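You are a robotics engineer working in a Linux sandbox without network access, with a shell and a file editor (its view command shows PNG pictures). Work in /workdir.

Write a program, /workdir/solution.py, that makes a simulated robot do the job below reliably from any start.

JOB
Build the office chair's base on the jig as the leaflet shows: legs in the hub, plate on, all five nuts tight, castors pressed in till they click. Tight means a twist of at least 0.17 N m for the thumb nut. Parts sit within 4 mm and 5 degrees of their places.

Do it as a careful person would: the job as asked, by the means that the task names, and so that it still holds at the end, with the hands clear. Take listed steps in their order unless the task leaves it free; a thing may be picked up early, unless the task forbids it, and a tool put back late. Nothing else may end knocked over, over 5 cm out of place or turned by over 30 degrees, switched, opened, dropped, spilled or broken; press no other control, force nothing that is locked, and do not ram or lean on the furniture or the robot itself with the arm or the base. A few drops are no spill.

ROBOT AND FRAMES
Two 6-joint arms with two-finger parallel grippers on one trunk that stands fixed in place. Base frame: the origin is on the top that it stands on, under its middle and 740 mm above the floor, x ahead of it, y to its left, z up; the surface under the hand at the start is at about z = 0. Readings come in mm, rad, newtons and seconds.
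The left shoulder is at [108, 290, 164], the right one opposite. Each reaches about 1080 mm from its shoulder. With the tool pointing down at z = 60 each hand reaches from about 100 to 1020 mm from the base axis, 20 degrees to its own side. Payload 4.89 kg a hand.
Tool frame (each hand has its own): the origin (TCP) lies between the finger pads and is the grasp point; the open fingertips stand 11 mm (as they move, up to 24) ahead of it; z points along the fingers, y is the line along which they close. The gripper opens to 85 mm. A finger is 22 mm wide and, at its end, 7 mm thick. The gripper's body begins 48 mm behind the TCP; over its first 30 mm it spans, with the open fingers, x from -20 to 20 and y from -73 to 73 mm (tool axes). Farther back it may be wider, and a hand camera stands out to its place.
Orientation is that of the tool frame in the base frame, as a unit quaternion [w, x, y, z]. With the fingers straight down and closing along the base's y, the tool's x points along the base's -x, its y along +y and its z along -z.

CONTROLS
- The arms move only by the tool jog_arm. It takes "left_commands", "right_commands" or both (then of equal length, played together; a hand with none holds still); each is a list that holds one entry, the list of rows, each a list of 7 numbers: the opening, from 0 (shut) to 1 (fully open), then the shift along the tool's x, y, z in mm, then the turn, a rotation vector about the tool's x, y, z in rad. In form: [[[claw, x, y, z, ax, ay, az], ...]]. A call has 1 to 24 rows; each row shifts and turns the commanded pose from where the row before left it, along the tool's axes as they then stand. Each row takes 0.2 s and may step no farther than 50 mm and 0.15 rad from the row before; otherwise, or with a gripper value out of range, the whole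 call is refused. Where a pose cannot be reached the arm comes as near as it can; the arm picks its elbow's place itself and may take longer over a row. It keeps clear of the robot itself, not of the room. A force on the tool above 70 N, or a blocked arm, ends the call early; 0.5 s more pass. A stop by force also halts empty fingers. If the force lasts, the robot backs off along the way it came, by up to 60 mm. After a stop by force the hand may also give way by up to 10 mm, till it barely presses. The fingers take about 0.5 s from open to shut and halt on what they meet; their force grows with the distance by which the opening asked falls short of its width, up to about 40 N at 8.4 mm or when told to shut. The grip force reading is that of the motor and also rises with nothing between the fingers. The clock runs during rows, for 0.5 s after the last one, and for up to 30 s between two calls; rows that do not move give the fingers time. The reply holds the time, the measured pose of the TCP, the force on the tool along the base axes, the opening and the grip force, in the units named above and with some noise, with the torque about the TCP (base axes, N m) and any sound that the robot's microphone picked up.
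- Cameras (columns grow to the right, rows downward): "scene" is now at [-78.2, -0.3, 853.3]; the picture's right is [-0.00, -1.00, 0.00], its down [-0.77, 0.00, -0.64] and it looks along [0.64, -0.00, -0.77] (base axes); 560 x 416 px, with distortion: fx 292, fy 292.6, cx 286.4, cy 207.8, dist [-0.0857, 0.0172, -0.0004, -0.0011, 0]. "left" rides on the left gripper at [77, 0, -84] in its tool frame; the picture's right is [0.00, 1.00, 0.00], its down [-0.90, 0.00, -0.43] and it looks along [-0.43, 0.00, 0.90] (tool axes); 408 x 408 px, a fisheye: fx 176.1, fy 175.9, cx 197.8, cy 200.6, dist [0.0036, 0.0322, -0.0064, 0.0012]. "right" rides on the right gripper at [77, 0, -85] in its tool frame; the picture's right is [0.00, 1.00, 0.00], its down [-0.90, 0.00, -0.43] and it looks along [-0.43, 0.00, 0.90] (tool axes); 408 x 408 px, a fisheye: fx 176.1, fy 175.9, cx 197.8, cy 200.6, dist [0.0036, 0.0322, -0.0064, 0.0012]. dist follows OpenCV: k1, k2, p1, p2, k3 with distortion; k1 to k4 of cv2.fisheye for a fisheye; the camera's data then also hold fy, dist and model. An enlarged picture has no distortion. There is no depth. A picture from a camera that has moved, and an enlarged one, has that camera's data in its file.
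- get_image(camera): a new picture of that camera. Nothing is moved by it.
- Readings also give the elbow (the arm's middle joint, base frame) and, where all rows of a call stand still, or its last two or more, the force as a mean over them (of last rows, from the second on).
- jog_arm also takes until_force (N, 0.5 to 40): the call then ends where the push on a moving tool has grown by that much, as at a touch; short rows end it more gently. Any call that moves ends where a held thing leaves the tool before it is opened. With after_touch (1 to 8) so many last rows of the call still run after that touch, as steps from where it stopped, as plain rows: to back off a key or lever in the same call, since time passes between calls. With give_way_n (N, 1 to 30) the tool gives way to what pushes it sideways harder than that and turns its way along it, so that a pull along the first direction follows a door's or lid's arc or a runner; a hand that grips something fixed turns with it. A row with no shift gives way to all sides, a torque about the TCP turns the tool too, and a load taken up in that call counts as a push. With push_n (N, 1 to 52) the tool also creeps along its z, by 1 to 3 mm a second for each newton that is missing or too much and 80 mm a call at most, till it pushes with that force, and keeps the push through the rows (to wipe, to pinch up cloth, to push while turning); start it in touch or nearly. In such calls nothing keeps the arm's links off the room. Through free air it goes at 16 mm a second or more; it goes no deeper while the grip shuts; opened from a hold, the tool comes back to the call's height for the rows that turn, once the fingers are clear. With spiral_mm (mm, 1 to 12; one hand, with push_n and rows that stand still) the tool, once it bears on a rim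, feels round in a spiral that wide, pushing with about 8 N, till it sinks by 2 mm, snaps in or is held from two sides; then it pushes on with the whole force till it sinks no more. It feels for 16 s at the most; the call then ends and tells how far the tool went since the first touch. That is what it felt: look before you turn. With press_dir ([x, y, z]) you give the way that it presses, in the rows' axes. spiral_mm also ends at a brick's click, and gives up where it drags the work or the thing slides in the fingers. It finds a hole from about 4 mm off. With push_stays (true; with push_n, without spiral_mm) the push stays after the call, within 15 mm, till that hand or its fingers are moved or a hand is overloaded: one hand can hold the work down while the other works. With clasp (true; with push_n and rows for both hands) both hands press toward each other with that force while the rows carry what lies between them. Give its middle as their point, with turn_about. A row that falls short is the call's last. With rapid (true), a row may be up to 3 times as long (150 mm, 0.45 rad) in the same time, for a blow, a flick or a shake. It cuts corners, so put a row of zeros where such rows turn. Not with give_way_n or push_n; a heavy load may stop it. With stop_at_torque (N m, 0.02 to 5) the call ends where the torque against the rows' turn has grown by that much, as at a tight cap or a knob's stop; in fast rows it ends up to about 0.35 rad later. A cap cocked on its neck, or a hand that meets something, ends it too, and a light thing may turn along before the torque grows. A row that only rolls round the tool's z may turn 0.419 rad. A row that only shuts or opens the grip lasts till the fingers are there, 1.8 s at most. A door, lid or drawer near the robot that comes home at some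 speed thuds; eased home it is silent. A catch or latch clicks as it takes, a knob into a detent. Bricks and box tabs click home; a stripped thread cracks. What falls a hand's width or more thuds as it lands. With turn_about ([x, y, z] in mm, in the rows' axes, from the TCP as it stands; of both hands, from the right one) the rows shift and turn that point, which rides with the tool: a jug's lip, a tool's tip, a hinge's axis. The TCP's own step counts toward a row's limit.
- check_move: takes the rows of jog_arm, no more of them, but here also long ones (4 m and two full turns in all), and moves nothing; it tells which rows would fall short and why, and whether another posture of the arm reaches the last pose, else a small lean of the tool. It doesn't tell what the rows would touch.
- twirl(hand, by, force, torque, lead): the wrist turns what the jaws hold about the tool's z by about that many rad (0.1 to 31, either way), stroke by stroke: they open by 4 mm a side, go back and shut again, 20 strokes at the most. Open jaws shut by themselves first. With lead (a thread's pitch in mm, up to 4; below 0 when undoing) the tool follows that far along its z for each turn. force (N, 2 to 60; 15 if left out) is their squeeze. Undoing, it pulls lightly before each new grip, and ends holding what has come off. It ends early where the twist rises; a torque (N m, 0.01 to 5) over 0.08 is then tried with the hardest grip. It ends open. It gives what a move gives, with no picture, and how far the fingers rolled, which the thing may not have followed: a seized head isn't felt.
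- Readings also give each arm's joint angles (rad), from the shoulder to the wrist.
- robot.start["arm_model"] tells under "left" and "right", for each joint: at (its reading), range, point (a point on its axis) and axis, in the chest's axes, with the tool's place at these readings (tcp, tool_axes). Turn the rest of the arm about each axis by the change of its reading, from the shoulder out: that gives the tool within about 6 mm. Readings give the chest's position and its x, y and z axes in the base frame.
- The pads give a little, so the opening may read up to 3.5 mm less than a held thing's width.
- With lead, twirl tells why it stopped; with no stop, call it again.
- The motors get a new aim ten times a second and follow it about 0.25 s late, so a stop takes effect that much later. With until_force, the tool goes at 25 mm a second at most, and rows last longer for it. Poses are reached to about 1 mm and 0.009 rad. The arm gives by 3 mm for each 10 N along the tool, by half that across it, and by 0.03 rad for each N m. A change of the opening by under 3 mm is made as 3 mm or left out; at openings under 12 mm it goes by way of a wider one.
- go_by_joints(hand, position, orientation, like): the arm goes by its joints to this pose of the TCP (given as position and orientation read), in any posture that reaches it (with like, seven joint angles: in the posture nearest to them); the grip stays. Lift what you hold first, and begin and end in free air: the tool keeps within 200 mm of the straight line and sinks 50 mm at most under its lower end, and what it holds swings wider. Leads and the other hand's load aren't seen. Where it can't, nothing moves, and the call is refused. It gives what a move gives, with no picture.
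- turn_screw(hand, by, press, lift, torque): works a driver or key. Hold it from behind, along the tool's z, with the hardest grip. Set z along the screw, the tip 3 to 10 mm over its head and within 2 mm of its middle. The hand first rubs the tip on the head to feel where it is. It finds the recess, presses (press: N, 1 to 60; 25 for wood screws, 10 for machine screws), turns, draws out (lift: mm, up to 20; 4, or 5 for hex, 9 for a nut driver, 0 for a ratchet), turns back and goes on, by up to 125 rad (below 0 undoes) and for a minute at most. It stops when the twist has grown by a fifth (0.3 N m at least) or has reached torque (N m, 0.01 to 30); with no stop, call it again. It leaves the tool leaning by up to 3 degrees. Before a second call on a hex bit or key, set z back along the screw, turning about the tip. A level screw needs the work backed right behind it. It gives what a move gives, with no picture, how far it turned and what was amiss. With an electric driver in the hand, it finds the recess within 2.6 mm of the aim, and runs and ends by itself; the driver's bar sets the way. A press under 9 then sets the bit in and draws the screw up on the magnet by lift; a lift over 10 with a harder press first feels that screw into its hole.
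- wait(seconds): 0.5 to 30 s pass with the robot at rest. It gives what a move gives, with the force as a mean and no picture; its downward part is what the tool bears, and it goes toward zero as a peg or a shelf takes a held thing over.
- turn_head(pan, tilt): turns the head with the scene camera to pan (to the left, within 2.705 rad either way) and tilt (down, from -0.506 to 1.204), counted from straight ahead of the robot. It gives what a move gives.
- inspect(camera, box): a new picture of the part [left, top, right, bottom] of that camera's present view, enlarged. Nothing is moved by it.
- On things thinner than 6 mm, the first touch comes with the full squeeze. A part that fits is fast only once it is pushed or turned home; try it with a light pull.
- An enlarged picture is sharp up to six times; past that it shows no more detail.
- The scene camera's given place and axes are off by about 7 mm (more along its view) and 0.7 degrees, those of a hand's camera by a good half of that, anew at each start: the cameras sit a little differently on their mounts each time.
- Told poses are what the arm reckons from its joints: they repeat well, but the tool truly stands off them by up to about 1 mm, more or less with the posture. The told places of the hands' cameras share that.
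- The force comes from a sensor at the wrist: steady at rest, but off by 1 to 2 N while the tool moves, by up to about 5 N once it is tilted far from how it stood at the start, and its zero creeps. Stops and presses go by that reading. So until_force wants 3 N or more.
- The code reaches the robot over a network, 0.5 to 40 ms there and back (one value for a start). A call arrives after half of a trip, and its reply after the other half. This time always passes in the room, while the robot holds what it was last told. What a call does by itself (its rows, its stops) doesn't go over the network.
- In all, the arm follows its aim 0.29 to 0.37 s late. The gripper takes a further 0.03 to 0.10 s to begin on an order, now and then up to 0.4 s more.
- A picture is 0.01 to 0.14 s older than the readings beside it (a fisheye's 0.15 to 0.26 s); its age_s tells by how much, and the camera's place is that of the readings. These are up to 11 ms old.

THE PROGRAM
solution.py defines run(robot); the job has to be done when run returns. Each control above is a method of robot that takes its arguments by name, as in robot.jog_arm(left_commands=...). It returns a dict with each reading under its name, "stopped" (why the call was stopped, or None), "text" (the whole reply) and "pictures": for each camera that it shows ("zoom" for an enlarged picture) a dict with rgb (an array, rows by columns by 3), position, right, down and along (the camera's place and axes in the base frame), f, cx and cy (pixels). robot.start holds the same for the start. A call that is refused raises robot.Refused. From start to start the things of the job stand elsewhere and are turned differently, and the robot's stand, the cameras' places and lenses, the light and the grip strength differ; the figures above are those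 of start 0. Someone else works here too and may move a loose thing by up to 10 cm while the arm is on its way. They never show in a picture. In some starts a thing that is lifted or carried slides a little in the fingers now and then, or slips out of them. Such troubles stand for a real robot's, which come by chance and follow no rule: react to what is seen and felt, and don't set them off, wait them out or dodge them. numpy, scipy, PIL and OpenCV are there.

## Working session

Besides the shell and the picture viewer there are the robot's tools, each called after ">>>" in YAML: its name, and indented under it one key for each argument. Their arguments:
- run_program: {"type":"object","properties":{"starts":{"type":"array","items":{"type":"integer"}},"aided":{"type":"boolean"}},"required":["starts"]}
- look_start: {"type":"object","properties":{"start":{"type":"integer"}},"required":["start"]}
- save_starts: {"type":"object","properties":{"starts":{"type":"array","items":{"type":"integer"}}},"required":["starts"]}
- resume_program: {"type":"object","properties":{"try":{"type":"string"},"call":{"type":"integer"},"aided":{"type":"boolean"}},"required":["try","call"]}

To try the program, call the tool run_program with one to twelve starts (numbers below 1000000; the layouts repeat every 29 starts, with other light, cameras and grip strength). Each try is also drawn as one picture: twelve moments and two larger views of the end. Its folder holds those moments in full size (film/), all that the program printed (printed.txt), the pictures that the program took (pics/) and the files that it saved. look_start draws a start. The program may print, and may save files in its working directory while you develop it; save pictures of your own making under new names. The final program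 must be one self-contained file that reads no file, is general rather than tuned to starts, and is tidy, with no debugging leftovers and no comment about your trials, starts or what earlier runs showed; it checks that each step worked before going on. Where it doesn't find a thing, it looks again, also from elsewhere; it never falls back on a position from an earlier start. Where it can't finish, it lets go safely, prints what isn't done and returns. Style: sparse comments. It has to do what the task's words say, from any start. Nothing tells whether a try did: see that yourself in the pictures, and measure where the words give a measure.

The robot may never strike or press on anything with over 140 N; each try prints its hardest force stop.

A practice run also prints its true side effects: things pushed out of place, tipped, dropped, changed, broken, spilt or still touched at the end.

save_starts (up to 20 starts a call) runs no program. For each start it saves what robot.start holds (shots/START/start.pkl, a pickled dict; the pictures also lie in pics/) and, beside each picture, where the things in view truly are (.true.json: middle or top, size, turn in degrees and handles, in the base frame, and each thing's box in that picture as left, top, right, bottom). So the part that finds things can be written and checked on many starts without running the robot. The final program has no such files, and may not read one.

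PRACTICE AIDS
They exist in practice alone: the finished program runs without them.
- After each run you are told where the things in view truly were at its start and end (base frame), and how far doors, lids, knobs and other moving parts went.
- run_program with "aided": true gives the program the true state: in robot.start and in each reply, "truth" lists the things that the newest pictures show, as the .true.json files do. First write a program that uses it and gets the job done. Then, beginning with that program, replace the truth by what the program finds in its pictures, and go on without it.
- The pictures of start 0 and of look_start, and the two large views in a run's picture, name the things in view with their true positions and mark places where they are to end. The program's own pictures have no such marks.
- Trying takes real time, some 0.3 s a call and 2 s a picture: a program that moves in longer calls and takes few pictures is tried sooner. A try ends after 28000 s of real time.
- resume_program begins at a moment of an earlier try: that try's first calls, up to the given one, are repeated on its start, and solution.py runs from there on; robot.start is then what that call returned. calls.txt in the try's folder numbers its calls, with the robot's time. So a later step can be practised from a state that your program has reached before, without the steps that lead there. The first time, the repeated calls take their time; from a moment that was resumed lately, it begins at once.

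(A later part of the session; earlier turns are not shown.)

```bash
cd /workdir/dev && cat src/d_vision.py src/a_geometry.py
```

```text
# ---------------------------------------------------------------- seeing

@dataclass(eq=False)
class Thing:
    shape: Shape
    pose: np.ndarray
    loose: bool = False

    @property
    def centre(self):
        return carry(self.pose, self.shape.centre)

    def hides(self, points, eye, skin=0.5):
        rays = unit(eye - points)
        near = norm(np.cross(self.centre - points, rays), axis=1) < self.shape.radius + abs(skin)
        local = inv(self.pose)
        near[near] = self.shape.hides(carry(local, points[near]), carry(local, eye), skin)
        return near


class Picture:
    def __init__(self, data, mount, balls):
        """mount corrects the camera's told pose; balls (x, y, z, radius) stand for the robot."""
        self.data, self.mount = data, mount
        self.told = frame(data["position"], np.transpose([data["right"], data["down"], data["along"]]))
        self.balls = balls[norm(balls[:, :3] - self.eye, axis=1) > balls[:, 3] + 15]
        self.tones = np.sqrt(data["rgb"].astype(np.float32) / 255)
        self.blurred = {}

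    @property
    def eye(self):
        return (self.told @ self.mount)[:3, 3]

    def project(self, points, nudge=np.eye(4)):
        data, pose = self.data, self.told @ self.mount @ nudge
        x, y, z = np.moveaxis((points - pose[:3, 3]) @ pose[:3, :3], -1, 0)
        if data.get("model") == "fisheye":
            radius = np.hypot(x, y) + 1e-9
            angle = np.arctan2(radius, z)
            gain = angle * np.polyval([*data["dist"][3::-1], 1], np.minimum(angle, 1.6) ** 2) / radius
        else:
            gain = 1 / np.maximum(z, 1e-3)
            if data.get("model"):
                gain *= np.polyval([*data["dist"][1::-1], 1], np.minimum((x * x + y * y) * gain ** 2, 2))
        return np.stack([data["cx"] + data["f"] * gain * x, data["cy"] + data.get("fy", data["f"]) * gain * y], -1)

    def scale(self, point):
        """Pixels to the millimetre."""
        return self.data["f"] / norm(point - self.eye)

    def frames(self, pixels):
        inside = np.all((pixels > 4) & (pixels < np.array(self.tones.shape[1::-1]) - 5), axis=-1)
        if self.data.get("model") == "fisheye":
            inside &= norm(pixels - (self.data["cx"], self.data["cy"]), axis=-1) < 0.46 * len(self.tones)
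        return inside

    def shows(self, points, scenery=(), skin=0.5):
        shown = self.frames(self.project(points))
        rays, toward = points[shown] - self.eye, self.balls[:, :3] - self.eye
        depth = np.clip(unit(rays) @ toward.T, 0, norm(rays, axis=1)[:, None])
        miss = (toward ** 2).sum(1) - 2 * depth * (unit(rays) @ toward.T) + depth ** 2
        shown[shown] = np.all(miss > (self.balls[:, 3] + 2) ** 2, axis=1)
        for thing in scenery:
            shown[shown] = ~thing.hides(points[shown], self.eye, skin)
        return shown

    def smooth(self, grain):
        """The blurred picture and the noise of a difference across that grain."""
        if grain not in self.blurred:
            image = cv2.GaussianBlur(self.tones, (0, 0), 0.8 * grain)
            noise = np.percentile(norm(image[::3, 2 * grain:] - image[::3, :-2 * grain], axis=2), 30)
            self.blurred[grain] = image, noise
        return self.blurred[grain]

    def edges(self, shape, pose, scenery):
        """The shape's edge rows that this picture should show, in the shape's frame."""
        rows = shape.outline(carry(inv(pose), self.eye))
        return rows[self.shows(carry(pose, rows[:, :3]), scenery)]

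    def trace(self, rows, pose):
        """Pixels of edge rows, the direction across each, and whether that is known to be the lighter side."""
        pixels = self.project(carry(pose, rows[:, :3]))
        along = unit(self.project(carry(pose, rows[:, :3] + 0.1 * rows[:, 3:6])) - pixels)
        across = along[:, ::-1] * (-1, 1)
        lighter = ((self.project(carry(pose, rows[:, :3] + 0.1 * rows[:, 6:])) - pixels) * across).sum(1)
        return pixels, across * np.where(lighter < 0, -1, 1)[:, None], np.any(rows[:, 6:], axis=1)


def sample(image, pixels):
    pixels = pixels.astype(np.float32)
    return cv2.remap(image, pixels[..., 0], pixels[..., 1], cv2.INTER_CUBIC, borderMode=cv2.BORDER_REPLICATE)


def match(picture, rows, pose, window):
    """For each edge row the likeliest edge within window pixels: its place, the way across it and its weight."""
    pixels, across, sided = picture.trace(rows, pose)
    grain = max(1, round(window / 5))
    image, noise = picture.smooth(grain)
    steps = np.arange(-window - grain, window + 1.1 * grain, grain / 4)
    probes = pixels[:, None] + steps[:, None] * across[:, None]
    profile = np.mean([sample(image, probes + k * grain * across[:, None, ::-1] * (-1, 1)) for k in (-2, -1, 0, 1, 2)], axis=0)
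    change, steps = profile[:, 8:] - profile[:, :-8], steps[5:-5]
    strength = norm(change, axis=2) * ((change.sum(2) > 0) | ~sided[:, None])
    before, middle, after = strength[:, :-2], strength[:, 1:-1], strength[:, 2:]
    peaks = (middle - 1.5 * noise - 0.005).clip(0) * (middle >= before) * (middle > after)
    best = np.arange(len(rows)), np.argmax(np.sqrt(peaks) * np.exp(-(steps / window) ** 2), axis=1)
    vertex = (before - after)[best] / np.minimum(2 * (before - 2 * middle + after)[best], -1e-6)
    offset = steps[best[1]] + grain / 4 * vertex.clip(-1, 1)
    return pixels + offset[:, None] * across, across, (peaks[best] / 0.03).clip(0, 1)


Fit = namedtuple("Fit", "pose share evidence")


def likeliest(fits):
    return max(fits, key=lambda found: found.evidence)


def fit(shape, pose, pictures, slack, windows=(5, 3, 1.5, 0.8), scenery=(), pivot=None, mount_slack=None):
    """Lays the shape's edges onto the pictures; gives the pose and how well the edges are met.

    slack is how far the pose may be off about the pivot (mm and degrees). With mount_slack the pictures' mount
    is corrected as well.
    """
    pivot = shift(*carry(pose, shape.centre)) if pivot is None else pivot
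    slack = np.r_[slack, [] if mount_slack is None else mount_slack]
    slack = np.where(np.arange(len(slack)) % 6 < 3, slack, np.radians(slack))
    numbers, start = np.zeros(len(slack)), inv(pivot) @ pose

    def misses(numbers):
        now = pivot @ twist(numbers[:6] * slack[:6]) @ start
        nudge = np.eye(4) if mount_slack is None else twist(numbers[6:] * slack[6:])
        return np.concatenate([((picture.project(carry(now, rows[:, :3]), nudge) - found) * across).sum(1)
                               for picture, rows, found, across, _, _ in views])

    for window in windows:
        views = []
        for picture in pictures:
            rows = picture.edges(shape, pose, scenery)
            if len(rows) >= 12:
                scale = picture.scale(pivot[:3, 3])
                width = max(2.0, window * scale)
                views.append((picture, rows, *match(picture, rows, pose, width),
                              np.tile([width, 0.3 + 0.15 * scale, min(1.0, 30 / len(rows))], (len(rows), 1))))
        if not views:
            return Fit(pose, 0.0, -np.inf)
        weights = np.concatenate([view[4] for view in views])
        width, error, share = np.vstack([view[5] for view in views]).T
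        for _ in range(3):
            miss = misses(numbers)
            slopes = np.transpose([(misses(numbers + 1e-3 * step) - miss) / 1e-3 for step in np.eye(len(slack))])
            trust = weights * share / error ** 2 / (1 + (3 * miss / width) ** 2)
            numbers -= np.linalg.solve(slopes.T * trust @ slopes + np.eye(len(slack)), slopes.T * trust @ miss + numbers)
        pose = pivot @ twist(numbers[:6] * slack[:6]) @ start
        if mount_slack is not None:
            for picture in pictures:
                picture.mount = picture.mount @ twist(numbers[6:] * slack[6:])
            miss, numbers[6:] = misses(np.r_[numbers[:6], np.zeros(6)]), 0
        else:
            miss = misses(numbers)
    met = np.sqrt(weights) * (abs(miss) < 2 * error)
    return Fit(pose, float(met.mean()), float((met - 0.45).sum() - (numbers ** 2).sum()))


def search(shape, poses, pictures, span, step, scenery=(), count=4):
    """The best few of these poses, each tried at level offsets of up to span."""
    ticks = np.arange(-span, span + step / 2, step)
    offsets = box(ticks, ticks, [0])
    scores, counts = np.zeros((len(poses), len(offsets))), np.zeros((len(poses), len(offsets)))
    ways = circle((0, 0, 0), "z", 1, np.arange(16) * 22.5)[1][:, :2].astype(np.float32)
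    for picture in pictures:
        reach = max(1, round(0.7 * step * picture.scale(carry(poses[0], shape.centre))))
        image, noise = picture.smooth(max(1, reach // 3))
        slope = np.stack([cv2.Sobel(image.sum(2), cv2.CV_32F, *order) for order in ((1, 0), (0, 1))], -1) * max(1, reach // 3) / 7
        size = norm(slope, axis=2, keepdims=True) + 1e-6
        answer = np.sqrt(((size - 2 * noise - 0.005) / 0.1).clip(0, 1)) * (slope @ ways.T / size).clip(0) ** 8
        answer = cv2.dilate(answer, cv2.getStructuringElement(cv2.MORPH_ELLIPSE, (2 * reach + 1,) * 2))
        answer = np.dstack([answer, np.maximum(answer, np.roll(answer, 8, axis=2))]) - 0.7 * answer.mean(2, keepdims=True)
        for k, pose in enumerate(poses):
            rows = picture.edges(shape, pose, scenery) if span < shape.radius / 2 else shape.outline(carry(inv(pose), picture.eye))
            rows = rows[::1 + len(rows) // 150]
            _, across, sided = picture.trace(rows, pose)
            pixels = picture.project(carry(pose, rows[:, :3]) + offsets[:, None]).round()
            inside = picture.frames(pixels)
            u, v = np.moveaxis((pixels * inside[..., None]).astype(int), -1, 0)
            scores[k] += (answer[v, u, np.argmax(across @ ways.T, axis=1) + 16 * ~sided] * inside).sum(1)
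            counts[k] += inside.sum(1)
    scores /= counts + 0.2 * counts.max() + 1
    best = []
    for index in np.argsort(-scores, axis=None)[:400]:
        k, j = divmod(index, len(offsets))
        pose = shift(*offsets[j]) @ poses[k]
        if len(best) < count and all(norm(carry(pose, shape.corners) - carry(other, shape.corners), axis=1).max() > 3 * step
                                     for other in best):
            best.append(pose)
    return best
"""Builds the office chair's base on the jig: legs, clamp plate, thumb nuts, castors.

Lengths are in mm and poses are 4 x 4 matrices in the robot's base frame. Parts are found by fitting
edge models to the pictures, and every grasp and path is checked against a model of the bench.
"""
import contextlib
import itertools
import re
from collections import Counter, namedtuple
from dataclasses import dataclass

import cv2
import numpy as np
from scipy.optimize import least_squares
from scipy.spatial import ConvexHull
from scipy.spatial.transform import Rotation


class Trouble(Exception):
    """A step did not work."""


# ---------------------------------------------------------------- geometry

def shift(x=0.0, y=0.0, z=0.0):
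    pose = np.eye(4)
    pose[:3, 3] = x, y, z
    return pose


def turn(axis, degrees):
    i, j = {"x": (1, 2), "y": (2, 0), "z": (0, 1)}[axis]
    c, s = np.cos(np.radians(degrees)), np.sin(np.radians(degrees))
    pose = np.eye(4)
    pose[i, i], pose[i, j], pose[j, i], pose[j, j] = c, -s, s, c
    return pose


def frame(position, rotation):
    pose = shift(*position)
    pose[:3, :3] = rotation
    return pose


def twist(vector):
    return frame(vector[:3], Rotation.from_rotvec(vector[3:]).as_matrix())


def untwist(pose):
    return np.r_[pose[:3, 3], Rotation.from_matrix(pose[:3, :3]).as_rotvec()]


def carry(pose, points):
    """Points (n, 3) moved by a pose, or by each of a stack of poses."""
    points = np.asarray(points, float)
    moved = points @ np.swapaxes(pose[..., :3, :3], -1, -2)
    return moved + (pose[..., :3, 3] if points.ndim == 1 else pose[..., None, :3, 3])


def unit(vector):
    vector = np.asarray(vector, float)
    return vector / np.maximum(np.linalg.norm(vector, axis=-1, keepdims=True), 1e-9)


def heading(pose):
    return np.degrees(np.arctan2(pose[1, 0], pose[0, 0]))


def lean(pose):
    return np.degrees(np.arccos(np.clip(pose[..., 2, 2], -1, 1)))


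def apart(a, b):
    """Distance and angle in degrees between two poses."""
    step = untwist(inv(a) @ b)
    return np.linalg.norm(step[:3]), np.degrees(np.linalg.norm(step[3:]))


inv = np.linalg.inv
norm = np.linalg.norm
DOWN = turn("y", 180)
```

```bash
cd /workdir/dev && cat src/e_arm.py
```

```text
# ---------------------------------------------------------------- the arms

TOOL_LENGTH = 242.0
JOINT_LOW = np.array([-2.2, -1.2, 0.25, 0.25, 0.4, -3.0])
JOINT_HIGH = np.array([1.5, 1.7, 2.65, 3.0, np.pi - 0.4, 3.0])
SHOULDER_ROOM = 28.0
PLAY = 12.0
BACK = 50.0
HOME = (-0.05, -0.35, 1.75, 1.4, np.pi / 2, 0)
CAMERA = frame((77, 0, -84.5), [[0, -0.9026, -0.4305], [1, 0, 0], [0, -0.4305, 0.9026]])


def fingertip(width):
    """How far the fingertips stand ahead of the TCP at an opening."""
    return np.sqrt(57.15 ** 2 - (width / 2 - 4.9) ** 2) - 32


def hand_balls(width):
    """The gripper and its camera as balls (x, y, z, radius) in the tool frame."""
    half, tip = width / 2, fingertip(width)
    finger = [(x, half + 3.7, tip - z, 3.7) for x in (-7.5, 0, 7.5) for z in (3.5, 10, 17, 24, 31)]
    finger += [(x, half + 9.5, tip - z, 3.7) for x in (-4, 4) for z in (11, 19, 27)]
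    finger += [(x, half + y, tip - z, r) for x in (-6, 6) for y, z, r in ((10, 38, 8), (17, 45, 9), (24, 52, 10))]
    finger += [(0, 0.55 * half + 30, tip - 72, 21), (0, 59, -62 - 0.62 * half, 11), (0, 0.3 * half + 12, -68, 21), (0, 42, -92, 24)]
    body = [(0, 0, -105, 42), (0, 0, -145, 46), (0, 0, -190, 46), (79, 0, -97, 25), (53, 0, -115, 16)]
    body += [(-43, y, z, 14.5) for y in (-5, 5) for z in (-91, -112)]
    return np.vstack([finger, np.array(finger) * (1, -1, 1, 1), body])


def spin(axis, angles):
    return Rotation.from_rotvec(np.outer(angles, np.eye(3)["xyz".index(axis)])).as_matrix()


class Linkage:
    """One arm's kinematics. The left arm is the mirror image of the right."""

    def __init__(self, side):
        self.mirror = np.diag([1.0, -1.0 if side == "left" else 1.0, 1.0, 1.0])
        self.shoulder = np.array([60.0, -420.0, 164.0])

    def _points(self, q):
        def out(angle, length):
            return length * np.c_[np.sin(angle), 0 * angle, np.cos(angle)]
        elbow = out(q[:, 1], 425)
        wrist = elbow + out(q[:, 1] + q[:, 2], 392)
        return elbow, wrist, wrist + out(q[:, 1] + q[:, 2] - q[:, 3] + np.pi / 2, 100) + (0, 134, 0)

    def forward(self, q):
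        swing = spin("z", q[:, 0])
        poses = np.tile(np.eye(4), (len(q), 1, 1))
        poses[:, :3, :3] = (swing @ spin("y", q[:, 1] + q[:, 2] - q[:, 3]) @ spin("x", np.pi / 2 - q[:, 4])
                            @ DOWN[:3, :3] @ spin("z", q[:, 5]))
        poses[:, :3, 3] = self.shoulder + (swing @ self._points(q)[2][..., None])[..., 0] + TOOL_LENGTH * poses[:, :3, 2]
        return self.mirror @ poses @ self.mirror

    def solve(self, poses):
        """Joint angles for a stack of tool poses, and which of them lie within the joints' ranges."""
        poses = self.mirror @ poses @ self.mirror
        x, y, z = (poses[:, :3, 3] - TOOL_LENGTH * poses[:, :3, 2] - self.shoulder).T
        radius = np.maximum(np.hypot(x, y), 135)
        q1 = np.arctan2(y, x) - np.arcsin(134 / radius)
        local = spin("z", -q1) @ poses[:, :3, :3]
        pitch, roll = np.arctan2(-local[:, 0, 2], -local[:, 2, 2]), np.arcsin(np.clip(-local[:, 1, 2], -1, 1))
        out, up = np.sqrt(radius ** 2 - 134 ** 2) - 100 * np.cos(pitch), z + 100 * np.sin(pitch)
        q3 = np.arccos(np.clip((out ** 2 + up ** 2 - 425 ** 2 - 392 ** 2) / (2 * 425 * 392), -1, 1))
        q2 = np.arctan2(out, up) - np.arctan2(392 * np.sin(q3), 425 + 392 * np.cos(q3))
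        rest = DOWN[:3, :3] @ spin("x", roll) @ spin("y", -pitch) @ local
        q = np.c_[q1, q2, q3, q2 + q3 - pitch, np.pi / 2 + roll, np.arctan2(rest[:, 1, 0], rest[:, 0, 0])]
        return q, np.all((q > JOINT_LOW) & (q < JOINT_HIGH), axis=1)

    def balls(self, q):
        """The links as balls (x, y, z, radius) from the shoulder out, for a stack of joint angles."""
        elbow, wrist, hand = self._points(q)
        y = np.array([0, 1, 0])
        links = [(0 * elbow + k * y, 75) for k in (70, 138)]
        links += [(k * elbow + 138 * y, 52) for k in np.linspace(0.15, 0.75, 8)] + [(0.93 * elbow + 138 * y, 86)]
        links += [(elbow + k * y, 62) for k in (10, 60)] + [(0.87 * elbow + 0.13 * wrist + 7 * y, 58)]
        links += [(elbow + k * (wrist - elbow) + 7 * y, 42) for k in np.linspace(0.25, 0.9, 6)]
        links += [(wrist - 5 * y, 62)] + [(wrist + k * y, 46) for k in (60, 134)] + [(hand, 50), (1.5 * hand - 0.5 * (wrist + 134 * y), 42)]
        centres = np.stack([centre for centre, _ in links], 1) @ np.swapaxes(spin("z", q[:, 0]), 1, 2) + self.shoulder
        return np.dstack([carry(self.mirror, centres), np.tile([radius for _, radius in links], (len(q), 1))])


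def placed(pose, balls):
    centres = carry(pose, balls[:, :3])
    return np.concatenate([centres, np.broadcast_to(balls[:, 3:], (*centres.shape[:-1], 1))], -1)


def gap(balls, things, most=25.0):
    """How far each ball is from the nearest thing, up to most."""
    gaps = np.full(len(balls), most)
    reach = balls[:, 3] + most
    for thing in things:
        corners = carry(thing.pose, thing.shape.corners)
        near = np.flatnonzero(balls[:, 2] - reach < corners[:, 2].max())
        for k in (1, 0):
            near = near[abs(balls[near, k] - balls[near, k].clip(corners[:, k].min(), corners[:, k].max())) < reach[near]]
        if len(near):
            distance = thing.shape.distance(carry(inv(thing.pose), balls[near, :3]), reach[near])
            gaps[near] = np.minimum(gaps[near], distance - balls[near, 3])
    return gaps


def between(a, b, shares):
    step = untwist(inv(a) @ b)
    return np.array([a @ twist(share * step) for share in shares])


def detours(start, end, clear):
    """Ways between two postures, from trees of clear steps grown at random from both."""
    chance, trees = np.random.default_rng(0), ([[start]], [[end]])
    for k in range(300):
        own, other = trees[k % 2], trees[1 - k % 2]
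        way = own[chance.integers(len(own))]
        q = way[-1] + chance.normal(0, 0.25, 6) + (0, -0.1, 0, -0.1, 0, 0)
        if clear([way[-1], q]):
            own.append([*way, q])
            way = own[-1] + min(other, key=lambda way: norm(way[-1] - q))[::-1]
            yield way[::-1] if k % 2 else way


class Arm(Linkage):
    """Moves one arm, and knows what it holds."""

    def __init__(self, bench, side):
        super().__init__(side)
        self.bench, self.side = bench, side
        self.aim, self.claw = self.pose, 1.0
        self.mount = np.eye(4)
        self.parked = Thing(PARKED, self.mirror)
        self.load, self.hold, self.grasp = None, None, None

    def read(self, name):
        return self.bench.reading[f"{self.side}_{name}"]

    @property
    def pose(self):
        w, x, y, z = self.read("orientation")
        return frame(self.read("position"), Rotation.from_quat([x, y, z, w]).as_matrix())

    @property
    def joints(self):
        return np.delete(self.read("joint angles"), 2)

    @property
    def width(self):
        return float(np.clip(self.read("gripper_width"), 0, 85))

    @property
    def holding(self):
        return self.load is not None and self.width > self.grasp.width / 2

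    @property
    def other(self):
        return next(arm for arm in self.bench.arms if arm is not self)

    def body(self):
        return np.vstack([self.balls(self.joints[None])[0], placed(self.pose, hand_balls(self.width))])

    def clearance(self, poses, width, things, load=None, most=25.0):
        """The least gap at each tool pose, the links' gaps counting half; minus infinity where it is out of reach."""
        q, reached = self.solve(poses)
        hand = hand_balls(width) if load is None else np.vstack([hand_balls(width), load])
        links, hands = self.balls(q[reached]) + (0, 0, 0, 4), placed(poses[reached], hand)
        found = [share * gap(balls.reshape(-1, 4), [*things, self.other.parked], most / share).reshape(balls.shape[:2])
                 for balls, share in ((links, 0.5), (hands, 1.0))]
        found += [norm(hands[..., :3] - links[:, [k], :3], axis=2) - hands[..., 3] - links[:, [k], 3] - SHOULDER_ROOM for k in range(6)]
        if load is not None:
            found += [(norm(hands[:, -len(load):, :3] - links[:, [k], :3], axis=2) - links[:, [k], 3]) / 2 for k in range(18, 22)]
        # Bent far inward, the gripper's wide side would meet the wrist.
        found.append(300 * (2.47 + 0.3 * np.sin(q[reached, 5:] - 1) ** 4 - q[reached, 4:5]))
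        gaps = np.full(len(poses), -np.inf)
        gaps[reached] = np.hstack(found).min(1)
        return gaps

    def jog(self, poses, rest=0, **options):
        """Plays one row to each pose and then some rows at rest; gives the reason if it was stopped."""
        poses = [self.aim, *poses]
        poses += [poses[-1]] * rest
        rows = [[self.claw, *map(float, untwist(inv(a) @ b))] for a, b in zip(poses, poses[1:])]
        for first in range(0, len(rows), 24):
            stopped = self.bench.call("jog_arm", **{f"{self.side}_commands": [rows[first:first + 24]]}, **options)["stopped"]
            if stopped:
                break
        distance, angle = apart(poses[-1], self.pose)
        astray = stopped or {"push_n", "give_way_n"} & set(options) or distance > 2.5 or angle > 1.2
        self.aim = self.pose if astray else between(poses[-1], self.pose, [0.5])[0]
        return stopped

    def line(self, goal, stride=20.0, rest=0, **options):
        distance, angle = apart(self.aim, goal)
        count = int(max(distance / stride, angle / 5)) + 1
        return self.jog(between(self.aim, goal, np.arange(1, count + 1) / count), rest, **options)

    def press(self, force, poses=(), **options):
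        """Pushes straight down, at rest or on the way through some poses."""
        return self.jog(poses, rest=0 if len(poses) else 6, push_n=force, press_dir=[-float(value) for value in self.aim[2, :3]], **options)

    def weigh(self):
        """The upward force on the tool at rest."""
        self.jog([], rest=3)
        return self.read("ft_force")[2]

    def grip(self, width):
        self.claw = float(np.clip(width / 85, 0, 1))
        return self.jog([], rest=1)

    def back_off(self):
        self.line(self.aim @ shift(z=-BACK), stride=12, rest=2)

    def let_go(self):
        thing, self.load = self.load, None
        thing.pose = self.pose @ self.hold
        self.grip(max(self.width, self.grasp.width) + PLAY)
        self.back_off()
        return thing

    def check_load(self):
        if not self.holding:
            raise Trouble(f"the {self.side} hand has lost its load")

    def route(self, goal):
        """Tool poses for a clear way to the goal: low and straight with a load, else an arc, at need a way round."""
        things = [thing for thing in self.bench.things if thing is not self.load]
        load = None if self.load is None else placed(self.hold, self.load.shape.skin())
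        width = max(self.width, 85 * self.claw)
        start, end = self.solve(np.array([self.aim, goal]))[0].clip(JOINT_LOW + 1e-3, JOINT_HIGH - 1e-3)
        ends = self.forward(np.array([start, end]))
        at_ends = self.clearance(ends, width, things, load)

        def clear(way, room):
            poses = self.forward(np.vstack([self._stretch(a, b)[0] for a, b in zip(way, way[1:])]))
            gone = norm(poses[:, None, :3, 3] - ends[:, :3, 3], axis=2)
            return np.all(self.clearance(poses, width, things, load) >= np.minimum(room, (at_ends + room / 120 * gone).min(1) - 1.5))

        def level(lift):
            poses = self.forward(np.linspace(start, end, 2 + int(apart(*ends)[0] / 150)))
            poses[:, :2, 3] = np.linspace(*ends[:, :2, 3], len(poses))
            poses[:, 2, 3] = ends[:, 2, 3].max() + lift
            return [start, *self.solve(poses)[0], end]

        def around(room):
            return detours(start, end, lambda way: clear(way, room))

        raised = np.array([0, -1, 0, -1, 0, 0])
        low = [level(lift) for lift in (0, 25, 50, 80, 120, 170) if self.load]
        direct = low + [[start, start + a * raised, end + b * raised, end]
                        for a, b in sorted(itertools.product((0, 0.08, 0.18, 0.32, 0.5), repeat=2), key=sum)]
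        for room, ways in ((18, low), (12, low), (18, direct), (7, low), (18, around(18)), (6, direct), (6, around(6)), (3, direct)):
            for way in ways:
                if clear(way, room):
                    return [pose for a, b in zip(way, way[1:]) if abs(a - b).max() > 1e-3 for pose in self.forward(self._stretch(a, b)[1])]
        raise Trouble(f"the {self.side} arm has no clear way")

    def _stretch(self, a, b):
        """Joint angles from a to b: close together for checking, and one to a row, eased at both ends."""
        poses = self.forward(np.linspace(a, b, 21))
        steps = np.array([apart(first, second) for first, second in zip(poses, poses[1:])]).max(0) * 20
        size = max(steps[0] / (32 if self.load else 42), steps[1] / 7.5, abs(a - b).max() / 0.16)
        count = int(size) + 3
        pace = np.minimum(1, np.minimum(np.arange(count) + 1, count - np.arange(count)) / 2.5)
        return np.linspace(a, b, int(3 * size) + 3)[1:], a + np.outer(np.cumsum(pace) / pace.sum(), b - a)

    def travel(self, goal):
        """Through free air to the goal, and to rest there."""
        self.other.make_way()
        stopped = self.jog(self.route(goal), rest=2)
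        if not stopped and apart(self.aim, goal)[0] > 0.5:
            stopped = self.line(goal, rest=2)
        if stopped:
            raise Trouble(f"the {self.side} arm was stopped: {stopped}")

    def make_way(self):
        home = self.forward(np.array([HOME]))[0]
        if apart(self.pose, home)[0] > 30 and self.jog(self.route(home)):
            raise Trouble(f"the {self.side} arm could not make way")

    def regard(self, point, distance, tilt=0, unlike=None):
        """Brings the camera this far from the point, at about this tilt and on another side than unlike, if it can."""
        views = [(a, t, r, d) for t in (0, 15, 30, 45) for a in range(0, 360 if t else 1, 45)
                 for r in range(0, 360, 45) for d in (1, 1.3, 1.7)]
        poses = np.array([shift(*point) @ turn("z", a) @ turn("y", t) @ turn("z", r) @ DOWN @ shift(-77, 0, 84.5 - d * distance)
                          for a, t, r, d in views])
        eyes = carry(poses, CAMERA[:3, 3])
        tilts, distances = np.array(views)[:, [1, 3]].T
        costs = norm((self.solve(poses)[0] - self.joints) * (2, 2, 2, 1, 1, 0.6), axis=1) + abs(tilts - tilt) / 12 + 6 * distances
        if unlike is not None:
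            costs += 100 * (unit(eyes - point) @ unit(unlike - point) > np.cos(np.radians(24)))
        costs[self.clearance(poses, 85, self.bench.things) < 12] = np.inf
        for k in np.argsort(costs)[:np.sum(costs < np.inf)]:
            if not any(thing.hides(point[None] + (0, 0, 25), eyes[k])[0] for thing in self.bench.things if thing.shape is LEAFLET):
                self.claw = 1.0
                self.travel(poses[k])
                return True
        return False

    def picture(self, point=None, radius=0.0):
        """The hand camera's whole view, or the part around a point, enlarged."""
        if point is None:
            data = self.bench.call("get_image", camera=self.side)["pictures"][self.side]
        else:
            lens = self.bench.lenses[self.side]
            x, y, z = carry(inv(self.pose @ CAMERA @ self.mount), point)
            middle = (lens["cx"], lens["cy"]) + lens["f"] * np.arctan2(np.hypot(x, y), z) * unit([x, y])
            half = np.clip(lens["f"] * np.arctan(radius / norm([x, y, z])), 34, 130)
            middle = middle.clip(half, len(lens["rgb"]) - half)
            corners = [int(value) for value in np.r_[middle - half, middle + half]]
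            data = self.bench.call("inspect", camera=self.side, box=corners)["pictures"]["zoom"]
        return Picture(data, self.mount, self.bench.body())
```

```bash
cd /workdir/dev && cat src/f_bench.py; cat t73.py; cat t72.py
```

```text
# ---------------------------------------------------------------- finding things

def resting(shape, up):
    """The pose in which a shape lies on the plane z = 0 with this side up, its centre over the origin."""
    pose = frame((0, 0, 0), Rotation.align_vectors([[0, 0, 1]], [up])[0].as_matrix())
    x, y, _ = carry(pose, shape.centre)
    return shift(-x, -y, -carry(pose, shape.corners)[:, 2].min()) @ pose


def tops(points, things):
    """The height of the things over each point of the table."""
    heights = np.arange(0.0, 140)
    columns = np.c_[np.repeat(points[:, :2], len(heights), axis=0), np.tile(heights, len(points)), np.zeros(len(heights) * len(points))]
    return ((gap(columns, things, 1.0) <= 0).reshape(len(points), -1) * heights).max(1)


def about(point, *turns):
    return [shift(*point) @ pose @ shift(*np.negative(point)) for pose in itertools.chain(*turns)]


@dataclass(eq=False)
class Kind:
    """How a kind of part is looked for. It may lie with any of ups on top, and is laid down with the first steady ones."""
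    name: str
    shape: Shape
    count: int
    colour: str
    area: float
    bridge: int
    ups: list
    steady: int
    headings: range
    lookalikes: list
    span: float
    step: float
    distance: float
    evidence: float


LEGS = Kind("leg", LEG, count=5, colour="dark", area=3500, bridge=4, span=48, step=6, distance=260, evidence=28,
            ups=[(-0.168, 0, 0.986), (1, 0, 0), (-0.04, 1, 0), (-0.04, -1, 0), (0.1, 0, -1), *box([0], (-1, 1), (-1, 1))], steady=5,
            headings=range(0, 360, 4), lookalikes=[shift(x) for x in range(-36, 37, 3)])
PLATES = Kind("clamp plate", PLATE, count=1, colour="brass", area=3500, bridge=4, span=40, step=4, distance=220, evidence=15,
              ups=[(0, 0, 1)], steady=1, headings=range(0, 72, 6), lookalikes=[turn("z", angle) for angle in range(-36, 36)])
NUTS = Kind("thumb nut", NUT, count=5, colour="red", area=120, bridge=1, span=12, step=1.5, distance=170, evidence=-5,
            ups=[(0, 0, 1), (0, 0, -1), (1, 0, 0), (0.87, 0, 0.49)], steady=3, headings=range(0, 360, 15),
            lookalikes=[turn("z", angle) for angle in range(-20, 25, 5)])
CASTORS = Kind("castor", CASTOR, count=5, colour="dark", area=900, bridge=7, span=28, step=4, distance=200, evidence=28,
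               ups=[(0, 1, 0), (0, -1, 0), *circle((0, 0, 0), "y", 1, np.arange(0, 360, 30))[1]], steady=2, headings=range(0, 360, 15),
               lookalikes=about(AXLE, (turn("y", angle) @ turn("z", flip) for angle in range(0, 360, 4) for flip in (0, 180))))
KINDS = {kind.shape: kind for kind in (LEGS, PLATES, NUTS, CASTORS)}
TABLE = np.array([(-470, 290), (-620, 645)])
CELL = 2.5
SURE, CERTAIN = 0.48, 0.78


class Bench:
    """The robot's latest readings, and where everything is."""

    def __init__(self, robot):
        self.robot, self.reading, self.clicked = robot, robot.start, False
        self.lenses = robot.start["pictures"]
        self.arms = self.left, self.right = Arm(self, "left"), Arm(self, "right")
        self.room, self.jig, self.hub, self.leaflet = (Thing(shape, np.eye(4)) for shape in (ROOM, JIG, HUB, LEAFLET))
        self.things = [self.room, self.jig, self.hub, self.leaflet, Thing(MAST, np.eye(4))]

    def call(self, control, **arguments):
        try:
            reply = getattr(self.robot, control)(**arguments)
        except self.robot.Refused as refusal:
            raise Trouble(f"{control} was refused: {refusal}") from refusal
        self.reading = {**self.reading, **reply}
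        for sound in re.findall("snap|click|pop", str(reply.get("heard"))):
            self.clicked = sound != "pop"
        return reply

    def body(self):
        return np.vstack([arm.body() for arm in self.arms])

    def nearer_arm(self, point):
        return self.left if point[1] > 0 else self.right

    def loose(self, kind=None):
        return [thing for thing in self.things if thing.loose and (kind is None or thing.shape is kind.shape)]

    def missing(self, kind):
        return kind.count - sum(thing.shape is kind.shape for thing in self.things)

    def around(self, thing=None):
        """What may hide the thing."""
        return [other for other in self.things if other is not thing and other.shape not in (ROOM, MAST)]

    def set_hub(self, pose):
        self.hub.pose = shift(*pose[:2, 3], HUB_TOP) @ turn("z", heading(pose))
        self.jig.pose = self.room.pose = self.hub.pose @ shift(z=-HUB_TOP)

    def find_jig(self):
        pictures = [Picture(data, np.eye(4), self.body()) for data in self.lenses.values()]
        for _ in range(3):
            guesses = search(JIG, [shift(690) @ turn("z", angle) for angle in range(-32, 33, 8)], pictures, 240, 12, count=6)
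            guesses = [fit(JIG, pose, pictures, (20, 20, 0.1, 0.1, 0.1, 8), (20, 12, 8)).pose @ shift(z=HUB_TOP) for pose in guesses]
            found = [fit(HUB, pose, [picture], (15, 15, 0.1, 0.1, 0.1, 3), (16, 10, 6)) for pose in guesses for picture in pictures]
            pose, share, _ = likeliest(found)
            if share > 0.55:
                self.set_hub(pose)
                self.leaflet.pose = self.jig.pose @ shift(-260)
                return self.find_leaflet(pictures)
            pictures = [Picture(self.call("inspect", camera="scene", box=[110, 60, 450, 320])["pictures"]["zoom"], np.eye(4), self.body())]
            pictures += [arm.picture() for arm in self.arms]
        raise Trouble("the jig was not found")

    def find_leaflet(self, pictures):
        expected = shift(*self.leaflet.pose[:2, 3]) @ turn("z", heading(self.leaflet.pose))
        poses = search(LEAFLET, [expected @ turn("z", angle) for angle in range(-24, 25, 3)], pictures, 200, 10)
        self.leaflet.pose = likeliest(fit(LEAFLET, pose, pictures, (10, 10, 0.1, 0.1, 0.1, 2), (14, 10, 7)) for pose in (poses[0], expected)).pose

    def calibrate(self, arm):
        """Finds how the hand's camera sits on its mount, from views of the hub from all round."""
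        top, pictures = self.hub.pose[:3, 3], []
        views = [(0, 0, roll, aside) for roll, aside in ((0, 0), (100, 50), (170, -40), (-100, 50), (0, -70), (0, 70))]
        views += [(side, 30, 0, 0) for side in (90, 180, 270)]
        poses = []
        for side, tilt, roll, aside in views:
            options = np.array([shift(*top) @ turn("z", side) @ turn("y", tilt + more) @ turn("z", roll - side) @ DOWN @ shift(-77, aside, -back)
                                for more in (0, -15, 15) for back in (135, 180, 230)])
            poses += list(options[arm.clearance(options, 85, self.things) > 8][:1])
        if len(poses) < 4:
            raise Trouble(f"the {arm.side} camera cannot be brought over the hub")
        arm.claw, arm.mount, tops = 1.0, np.eye(4), []
        for pose in sorted(poses, key=lambda pose: arm.solve(pose[None])[0][0, 5]):
            arm.travel(pose)
            picture = arm.picture(self.hub.pose[:3, 3], 100)
            guess = search(HUB, [self.hub.pose @ turn("z", angle) for angle in (-6, -3, 0, 3, 6)], [picture], 30, 3)[0]
            seen = fit(HUB, guess, [picture], (5, 5, 4, 0.1, 0.1, 3)).pose
            if not pictures:
                self.set_hub(seen)
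            pictures.append(picture)
            tops.append(carry(inv(picture.told), seen[:3, 3]))

        def misses(numbers):
            seen = [carry(picture.told @ twist(numbers[:6]), top) for picture, top in zip(pictures, tops)]
            return np.r_[np.ravel(seen - np.r_[numbers[6:], HUB_TOP]), numbers[:3] / 4, np.degrees(numbers[3:6]) / 0.5]

        numbers = least_squares(misses, np.r_[np.zeros(6), top[:2]], loss="soft_l1").x
        for picture in pictures:
            picture.mount = twist(numbers[:6])
        pose = frame((*numbers[6:], HUB_TOP), self.hub.pose[:3, :3])
        pose, share, _ = fit(HUB, pose, pictures, (8, 8, 0.3, 0.05, 0.05, 2), (4, 2.5, 1.5, 0.8, 0.8),
                             pivot=pose, mount_slack=(4, 4, 4, 0.5, 0.5, 0.5))
        if share < 0.6:
            raise Trouble(f"the {arm.side} camera does not show the hub clearly")
        arm.mount = pictures[0].mount
        self.set_hub(pose)

    def ground(self, points):
        """The height of what is fixed under each point."""
        return tops(points, [thing for thing in self.things if not thing.loose and thing.shape not in (LEAFLET, CASTOR)])

    def possible(self, shape, pose, scenery):
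        """Whether a part has room to be there."""
        inside = gap(placed(pose, shape.skin()), [self.room, *(thing for thing in scenery if not thing.loose)], 1.0) < -5
        return inside.mean() < 0.2 and gap(np.r_[carry(pose, shape.centre), 0][None], scenery)[0] > 2

    def recognise(self, kind, point, pictures, scenery):
        """The best fit of this kind of part near a point, in any way that it can lie."""
        grounds = self.ground(np.vstack([point, circle(point, "z", 0.7 * kind.shape.radius, np.arange(0, 360, 60))[0]]))
        rests = [resting(kind.shape, up) for up in kind.ups]
        poses = [shift(*point[:2], height) @ turn("z", angle) @ rest for height in np.unique(6 * np.round(grounds / 6))
                 for rest in rests for angle in kind.headings]
        slack = (5, 5, 5, 5, 5, 10) if len(pictures) > 1 else (5, 5, 0.04 * kind.shape.radius, 4, 4, 10)
        found = [fit(kind.shape, pose, pictures, slack, kind.step * np.array([1.5, 1, 0.5, 0.25]), scenery)
                 for pose in search(kind.shape, poses, pictures, kind.span, kind.step, scenery, count=6)]
        best = likeliest(found).pose
        found += [fit(kind.shape, pose, pictures, slack, (2.5, 1.5, 1), scenery)
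                  for pose in search(kind.shape, best @ np.array(kind.lookalikes), pictures, 1.5, 1.5, scenery)]
        return likeliest([each for each in found if self.possible(kind.shape, each.pose, scenery)] + [Fit(best, 0.0, -np.inf)])

    def patches(self, picture):
        """A map of the table from one picture: its cells' places, which are in view, and their colours."""
        cells = box(*(np.arange(*ends, CELL) for ends in TABLE), [18]).reshape(len(np.arange(*TABLE[0], CELL)), -1, 3)
        cells = carry(self.jig.pose, cells)
        seen = unit(picture.eye - cells)[..., 2] > 0.55
        seen[seen] = picture.shows(cells[seen], [self.leaflet], skin=-12)
        seen = cv2.erode(seen.astype(np.uint8), np.ones((9, 9))) > 0
        image = sample(picture.smooth(1)[0], picture.project(cells)) ** 2 + 0.01
        bare = seen & (norm(cells[..., :2] - self.hub.pose[:2, 3], axis=2) > 270)
        red, green, blue = np.moveaxis(image / np.median(image[bare if bare.sum() > 500 else ...].reshape(-1, 3), axis=0), -1, 0)
        light = cv2.morphologyEx(np.float32(blue * seen), cv2.MORPH_CLOSE, cv2.getStructuringElement(cv2.MORPH_ELLIPSE, (29, 29)))
        colours = {"red": red > 1.55 * green, "brass": (green > 1.43 * blue) & (red < 1.5 * green),
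                   "dark": (green < 0.66 * light.clip(1)) & (red < 1.25 * green) & (blue > 0.75 * green)}
        return cells, seen, {kind: seen & (cv2.morphologyEx((colours[kind.colour] & seen).astype(np.uint8), cv2.MORPH_CLOSE,
                                                            np.ones((kind.bridge,) * 2)) > 0) for kind in KINDS.values()}

    def survey(self, arm):
        """Brings the loose things up to date with what the hand's camera sees from where it is."""
        picture = arm.picture()
        cells, seen, colours = self.patches(picture)

        def tint(thing):
            """How much of the thing's outline has its colour; nan where little of it shows."""
            near = seen.copy()
            near[near] = thing.hides(cells[near], picture.eye, 1.0)
            near[near] = picture.shows(cells[near], self.around(thing))
            return colours[KINDS[thing.shape]][near].mean() if near.sum() * CELL ** 2 > KINDS[thing.shape].area else np.nan

        for thing in self.loose():
            if thing is not arm.load and tint(thing) < 0.5:
                if fit(thing.shape, thing.pose, [picture], (2, 2, 1, 1, 1, 2), (4, 3), self.around(thing)).share < SURE:
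                    self.things.remove(thing)
        self.check_seats(arm, picture)
        for kind in KINDS.values():
            tried = []
            while self.missing(kind) and len(tried) < 6:
                point = self.blob(kind, picture, cells, colours[kind], tried)
                if point is None:
                    break
                pose, share, evidence = self.recognise(kind, point, [arm.picture(point, kind.shape.radius + kind.span)], self.around())
                thing = Thing(kind.shape, pose, loose=True)
                if evidence > kind.evidence and (share > CERTAIN or share > SURE and tint(thing) > 0.5):
                    self.things.append(thing)
                else:
                    tried.append(point)

    def check_seats(self, arm, picture):
        """Looks for missing legs and castors in their seats, where colour does not tell them from what holds them."""
        legs = [thing for thing in self.things if thing.shape is LEG]
        tilted = about((57, 0, -20), (turn("y", angle) for angle in range(-16, 17, 4)))
        swivelled = [turn("z", angle) for angle in CASTORS.headings]
        seats = [(LEGS, slot, carry(slot, LEG.centre), tilted, range(0, 43, 6)) for slot in self.hub.pose @ np.array(FIFTHS)
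                 if all(norm(leg.centre - carry(slot, LEG.centre)) > 60 for leg in legs)]
        seats += [(CASTORS, leg.pose @ SOCKET, (leg.pose @ SOCKET)[:3, 3], swivelled, (3, 9)) for leg in legs if not leg.loose]
        for kind, seat, point, turns, heights in seats:
            point, scenery = point + (0, 0, 25), self.around()
            if self.missing(kind) and picture.shows(point[None], scenery)[0]:
                pictures = [arm.picture(point, kind.shape.radius + 20)]
                poses = [seat @ shift(z=z) @ pose for z in heights for pose in turns]
                pose, share, evidence = likeliest(fit(kind.shape, pose, pictures, (2, 2, 3, 2, 3, 8), (4, 2.5, 1.5), scenery)
                                                  for pose in search(kind.shape, poses, pictures, 3, 3, scenery))
                if share > 0.65 and evidence > kind.evidence / 2:
                    self.things.append(Thing(kind.shape, pose, loose=True))

    def blob(self, kind, picture, cells, mask, tried):
        """The middle of a patch of this kind's colour that nothing known accounts for."""
        mask, alike = mask.copy(), (HUB, LEG, CASTOR) if kind.colour == "dark" else (kind.shape,)
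        for thing in self.around():
            if thing.shape in alike:
                mask[mask] = ~thing.hides(cells[mask], picture.eye, -6)
        for point in tried:
            mask &= norm(np.cross(cells - point, unit(picture.eye - point)), axis=2) > 0.8 * kind.span
        mask = cv2.morphologyEx(mask.astype(np.uint8), cv2.MORPH_OPEN, np.ones((3, 3) if kind is NUTS else (5, 5)))
        count, labels, stats, _ = cv2.connectedComponentsWithStats(mask)
        if count == 1 or stats[1:, cv2.CC_STAT_AREA].max() * CELL ** 2 < kind.area:
            return None
        patch = cells[labels == 1 + np.argmax(stats[1:, cv2.CC_STAT_AREA])]
        point = patch[np.argmax(norm(patch - patch.mean(0), axis=1))]
        for reach in (1.8, 1.1, 0.9):
            point = patch[norm(patch - point, axis=1) < reach * kind.shape.radius].mean(0)
        sight = np.linspace(picture.eye, point, 100)
        return sight[np.argmax(sight[:, 2] - self.ground(sight) < point[2] + 1)]
exec(open('lib.py').read().replace('__file__','"lib.py"'))
import re
def cases():
    for f in sorted(glob.glob('../runs/04[5-8]*/log.txt')+glob.glob('../runs/05*/log.txt')):
        t=open(f).read().split('== leg')[0]; s=int(re.search(r'start(\d+)',f)[1]); run=(int(f[8:11]),s)
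        m=re.findall(r"find_leaflet leaflet \[(.*?)\] \[.*?\] (\S+) (\S+) \[(.*?)\] ypr \[ *(\S+)",t)
        if len(m)<6: continue
        b=max(m[-2:],key=lambda x:float(x[2])); p=np.array(b[3].split(),float)
        T=shift(*p[:2])@turn('z',float(b[4]))
        if s==119: T=shift(385,70)@turn('z',15.9)
        yield run,[[int(x) for x in m[k][0].split(',')] for k in (2,4)],T
def rect(p,T,step=1.5):
    v,u=np.meshgrid(np.arange(300,0,-step),np.arange(-210,210,step),indexing='ij')
    pts=carry(T,np.stack([-v*151/299.8,u,4+v*259/299.8],-1).reshape(-1,3))
    return sample(p.data['rgb'],p.project(pts).reshape(*u.shape,2)), p.shows(pts,[]).reshape(u.shape)
if __name__=='__main__':
    C=list(cases()); ims=[]
    for run,ns,T in C[::7][:8]+C[-9:-8]:
        a=[rect(getpic(run,n),T) for n in ns[1]]
        im=sum(x*m[...,None] for x,m in a)/np.maximum(1,sum(m[...,None]*1 for x,m in a)); ims.append((im/im.max()*255).astype('uint8'))
    sheet(ims,3); print(len(C))
exec(open('lib.py').read().replace('__file__','"lib.py"'))
R=load('leaflets.pkl')[3]
for ns in ((44,47),(3,6)):
    P=[getpic((51,119),n) for n in ns]
    r=fit(LEAFLET,R,P,(10,10,.1,.1,.1,2),(14,10,7)); print('ref',show(r.pose),r.share,r.evidence)
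    ex=shift(366.6,84.7)@turn('z',20.4); t0=time.time()
    for pose in search(LEAFLET,[ex@turn('z',a) for a in range(-24,25,3)],P,200,10,count=8):
        r=fit(LEAFLET,pose,P,(10,10,.1,.1,.1,2),(14,10,7)); print(show(pose),'->',show(r.pose),round(r.share,2),round(r.evidence))
    print(time.time()-t0)
```

```bash
cd /workdir/dev && cat lib.py | head -60; cat ed.py; nproc; timeout 500 python3 t72.py
```

```text
import glob,pickle,sys,time,os
HERE=os.path.dirname(os.path.abspath(__file__))
exec(compile(''.join(open(f).read() for f in sorted(glob.glob(HERE+'/src/[a-z]_*.py'))),'allsrc','exec'))
np.set_printoptions(precision=2,suppress=True,linewidth=190)
sys.path.insert(0,HERE+'/..')
def load(f): return pickle.load(open(f,'rb'))
def overlay(pic,items,sc=1.0,gam=0.7,crop=None):
    im=(255*(pic.data['rgb']/255.)**gam).astype('uint8'); im=cv2.resize(im,None,fx=sc,fy=sc,interpolation=cv2.INTER_CUBIC)
    for sh,T in items:
        for u,v in (pic.project(carry(T,pic.edges(sh,T,())[:,:3]))+.5)*sc-.5: cv2.circle(im,(int(round(u*8)),int(round(v*8))),6,(0,255,0),-1,cv2.LINE_AA,3)
    return im if crop is None else im[crop[1]:crop[3],crop[0]:crop[2]]
def sheet(ims,cols,out=HERE+'/../pics/m.png'):
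    w=max(i.shape[1] for i in ims); h=max(i.shape[0] for i in ims); W=np.zeros((h*((len(ims)+cols-1)//cols),w*cols,3),'uint8')
    for k,i in enumerate(ims): W[k//cols*h:k//cols*h+i.shape[0],k%cols*w:k%cols*w+i.shape[1]]=i
    cv2.imwrite(out,W[...,::-1])
def told(s,h):
    q=s[h+'_orientation']; return frame(s[h+'_position'],Rotation.from_quat([*q[1:],q[0]]).as_matrix())
def jq(s,h): return np.delete(s[h+'_joint angles'],2)[None]
def robot_balls(s):
    out=[]
    for h in('left','right'):
        b=hand_balls(s[h+'_gripper_width']); out+=[Linkage(h).balls(jq(s,h))[0],np.c_[carry(told(s,h),b[:,:3]),b[:,3]]]
    return np.vstack(out)
def true_things(n):
    import json; out={}
    for c in ('scene','left','right'):
        for t in json.load(open(f'{HERE}/../shots/{n}/pics/000_{c}.true.json'))['things']: out[(t['name'],tuple(t['centre']))]=t
    return [out[k] for k in sorted(out)]
def true_hub(n):
    L=[t['centre'] for t in true_things(n) if t['name']=='base leg']; return np.array([min(l[0] for l in L)+195,L[0][1]+401,62])
class FakeRobot:
    def __init__(s,n): s.start=load(f'{HERE}/../shots/{n}/start.pkl')
def rundir(run): return glob.glob(f'{HERE}/../runs/{run[0]:03d}_start{run[1]}' if isinstance(run,tuple) else f'{HERE}/../runs/{run:03d}_*')[0]
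def getpic(run,n):
    d,m,b=load(f'{rundir(run)}/p{n:04d}.pkl'); d['rgb']=cv2.imdecode(d['rgb'],1); return Picture(d,m,b)
SH={'leg':LEG,'plate':PLATE,'nut':NUT,'castor':CASTOR}
def bench_at(run,name,n=0):
    st=load(f'{rundir(run)}/cp_{name}.pkl'); b=Bench(FakeRobot(n)); b.set_hub(st['hub']); b.leaflet.pose=st['leaflet']
    b.things+=[Thing(SH[k],T,l) for k,T,l in st['things']]; return b
def show(T): return f"{T[:3,3]} ypr {Rotation.from_matrix(T[:3,:3]).as_euler('ZYX', degrees=True)}"
def maskim(b,p):
    cells,seen,col=b.patches(p); im=255*(sample(p.data['rgb'],p.project(cells))/255)**.7*np.where(seen,1,.4)[...,None]
    for k,c in((NUTS,(255,0,255)),(PLATES,(255,255,0)),(CASTORS,(0,255,255))): im[col[k]]=im[col[k]]*.6+np.array(c)*.4
    return im.astype('uint8')[::-1,::-1]
def true_bench(n):
    b=Bench(FakeRobot(n)); b.set_hub(shift(*true_hub(n))); b.leaflet.pose=load(HERE+'/leaflets.pkl')[n]
    for t in true_things(n):
        c=shift(*t['centre'])@turn('z',t['yaw'])
        if 'leg' in t['name']: sh,T=LEG,shift(t['centre'][0],t['centre'][1]-151,53.3)@turn('z',90)@turn('y',9.7)
        elif 'plate' in t['name']: sh,T=PLATE,c@turn('z',-18)@shift(z=-8.5)
        elif 'nut' in t['name']: sh,T=NUT,c@shift(z=-10.5)
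        else: sh=CASTOR; T=c@(turn('x',90) if t['tilt']>60 else turn('y',t['tilt']))@shift(*-CASTOR.centre)
        b.things.append(Thing(sh,T,True))
    return b
def nm(t): return KINDS[t.shape].name if t.shape in KINDS else {ROOM:'room',JIG:'jig',HUB:'hub',LEAFLET:'leaflet',MAST:'mast'}[t.shape]
def why(arm,shape,poses,things,top=3):
    out=[]
    for P in poses:
      for g in GRASPS[shape]:
        T=P@g.pose
def sub(f,a,b):
    f='/workdir/dev/src/'+f; s=open(f).read(); assert s.count(a)==1,(f,s.count(a),a); open(f,'w').write(s.replace(a,b))
def between_(f,a,b,new):
    f='/workdir/dev/src/'+f; s=open(f).read(); i=s.index(a); j=s.index(b,i); open(f,'w').write(s[:i]+new+s[j:])
2
ref [383.74  70.19  -0.81] ypr [15.85  0.48 -0.21] 0.3558797538280487 -15.195804950759712
[376.6  74.7   0. ] ypr [17.4  0.   0. ] -> [370.73  81.26  -0.33] ypr [19.02  0.18  0.06] 0.28 -29
[276.6  64.7   0. ] ypr [14.4  0.   0. ] -> [276.18  63.32  -0.01] ypr [14.67 -0.   -0.01] 0.25 -21
[366.6  84.7   0. ] ypr [23.4  0.   0. ] -> [363.6   84.7   -0.18] ypr [22.79  0.09  0.06] 0.24 -29
[266.6  84.7   0. ] ypr [23.4  0.   0. ] -> [269.82  91.02   0.02] ypr [22.91 -0.02 -0.08] 0.28 -19
[226.6  84.7   0. ] ypr [20.4  0.   0. ] -> [226.93  85.82  -0.03] ypr [20.85  0.02  0.01] 0.31 -13
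[306.6  94.7   0. ] ypr [23.4  0.   0. ] -> [308.98  92.21   0.01] ypr [23.59 -0.01 -0.07] 0.28 -21
[246.6  74.7   0. ] ypr [26.4  0.   0. ] -> [250.41  72.66  -0.06] ypr [25.54  0.03  0.12] 0.34 -13
[296.6  54.7   0. ] ypr [11.4  0.   0. ] -> [294.32  57.57  -0.03] ypr [12.23  0.01  0.01] 0.24 -24
0.8602237701416016
ref [381.52  69.45  -0.99] ypr [15.93  0.56 -0.01] 0.2899947166442871 -25.902957546166412
[376.6  84.7   0. ] ypr [20.4  0.   0. ] -> [369.79  87.65  -0.22] ypr [21.49  0.11  0.04] 0.24 -29
[276.6  74.7   0. ] ypr [14.4  0.   0. ] -> [276.26  74.35  -0.01] ypr [15.01  0.01  0.04] 0.38 -8
[226.6  84.7   0. ] ypr [20.4  0.   0. ] -> [226.81  89.54   0.01] ypr [22.11  0.    0.01] 0.36 -9
[246.6  54.7   0. ] ypr [5.4 0.  0. ] -> [245.54  60.81  -0.  ] ypr [ 7.84 -0.01 -0.  ] 0.32 -13
[266.6  84.7   0. ] ypr [20.4  0.   0. ] -> [261.28  84.56  -0.02] ypr [19.5   0.02 -0.09] 0.3 -16
[276.6  44.7   0. ] ypr [2.4 0.  0. ] -> [273.78  44.11   0.01] ypr [ 1.34 -0.01  0.01] 0.28 -17
[306.6  74.7   0. ] ypr [17.4  0.   0. ] -> [301.47  76.86  -0.2 ] ypr [17.    0.12  0.06] 0.32 -17
[216.6 254.7   0. ] ypr [8.4 0.  0. ] -> [215.41 255.22  -0.  ] ypr [ 8.63  0.   -0.02] 0.25 -19
0.7781336307525635
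```

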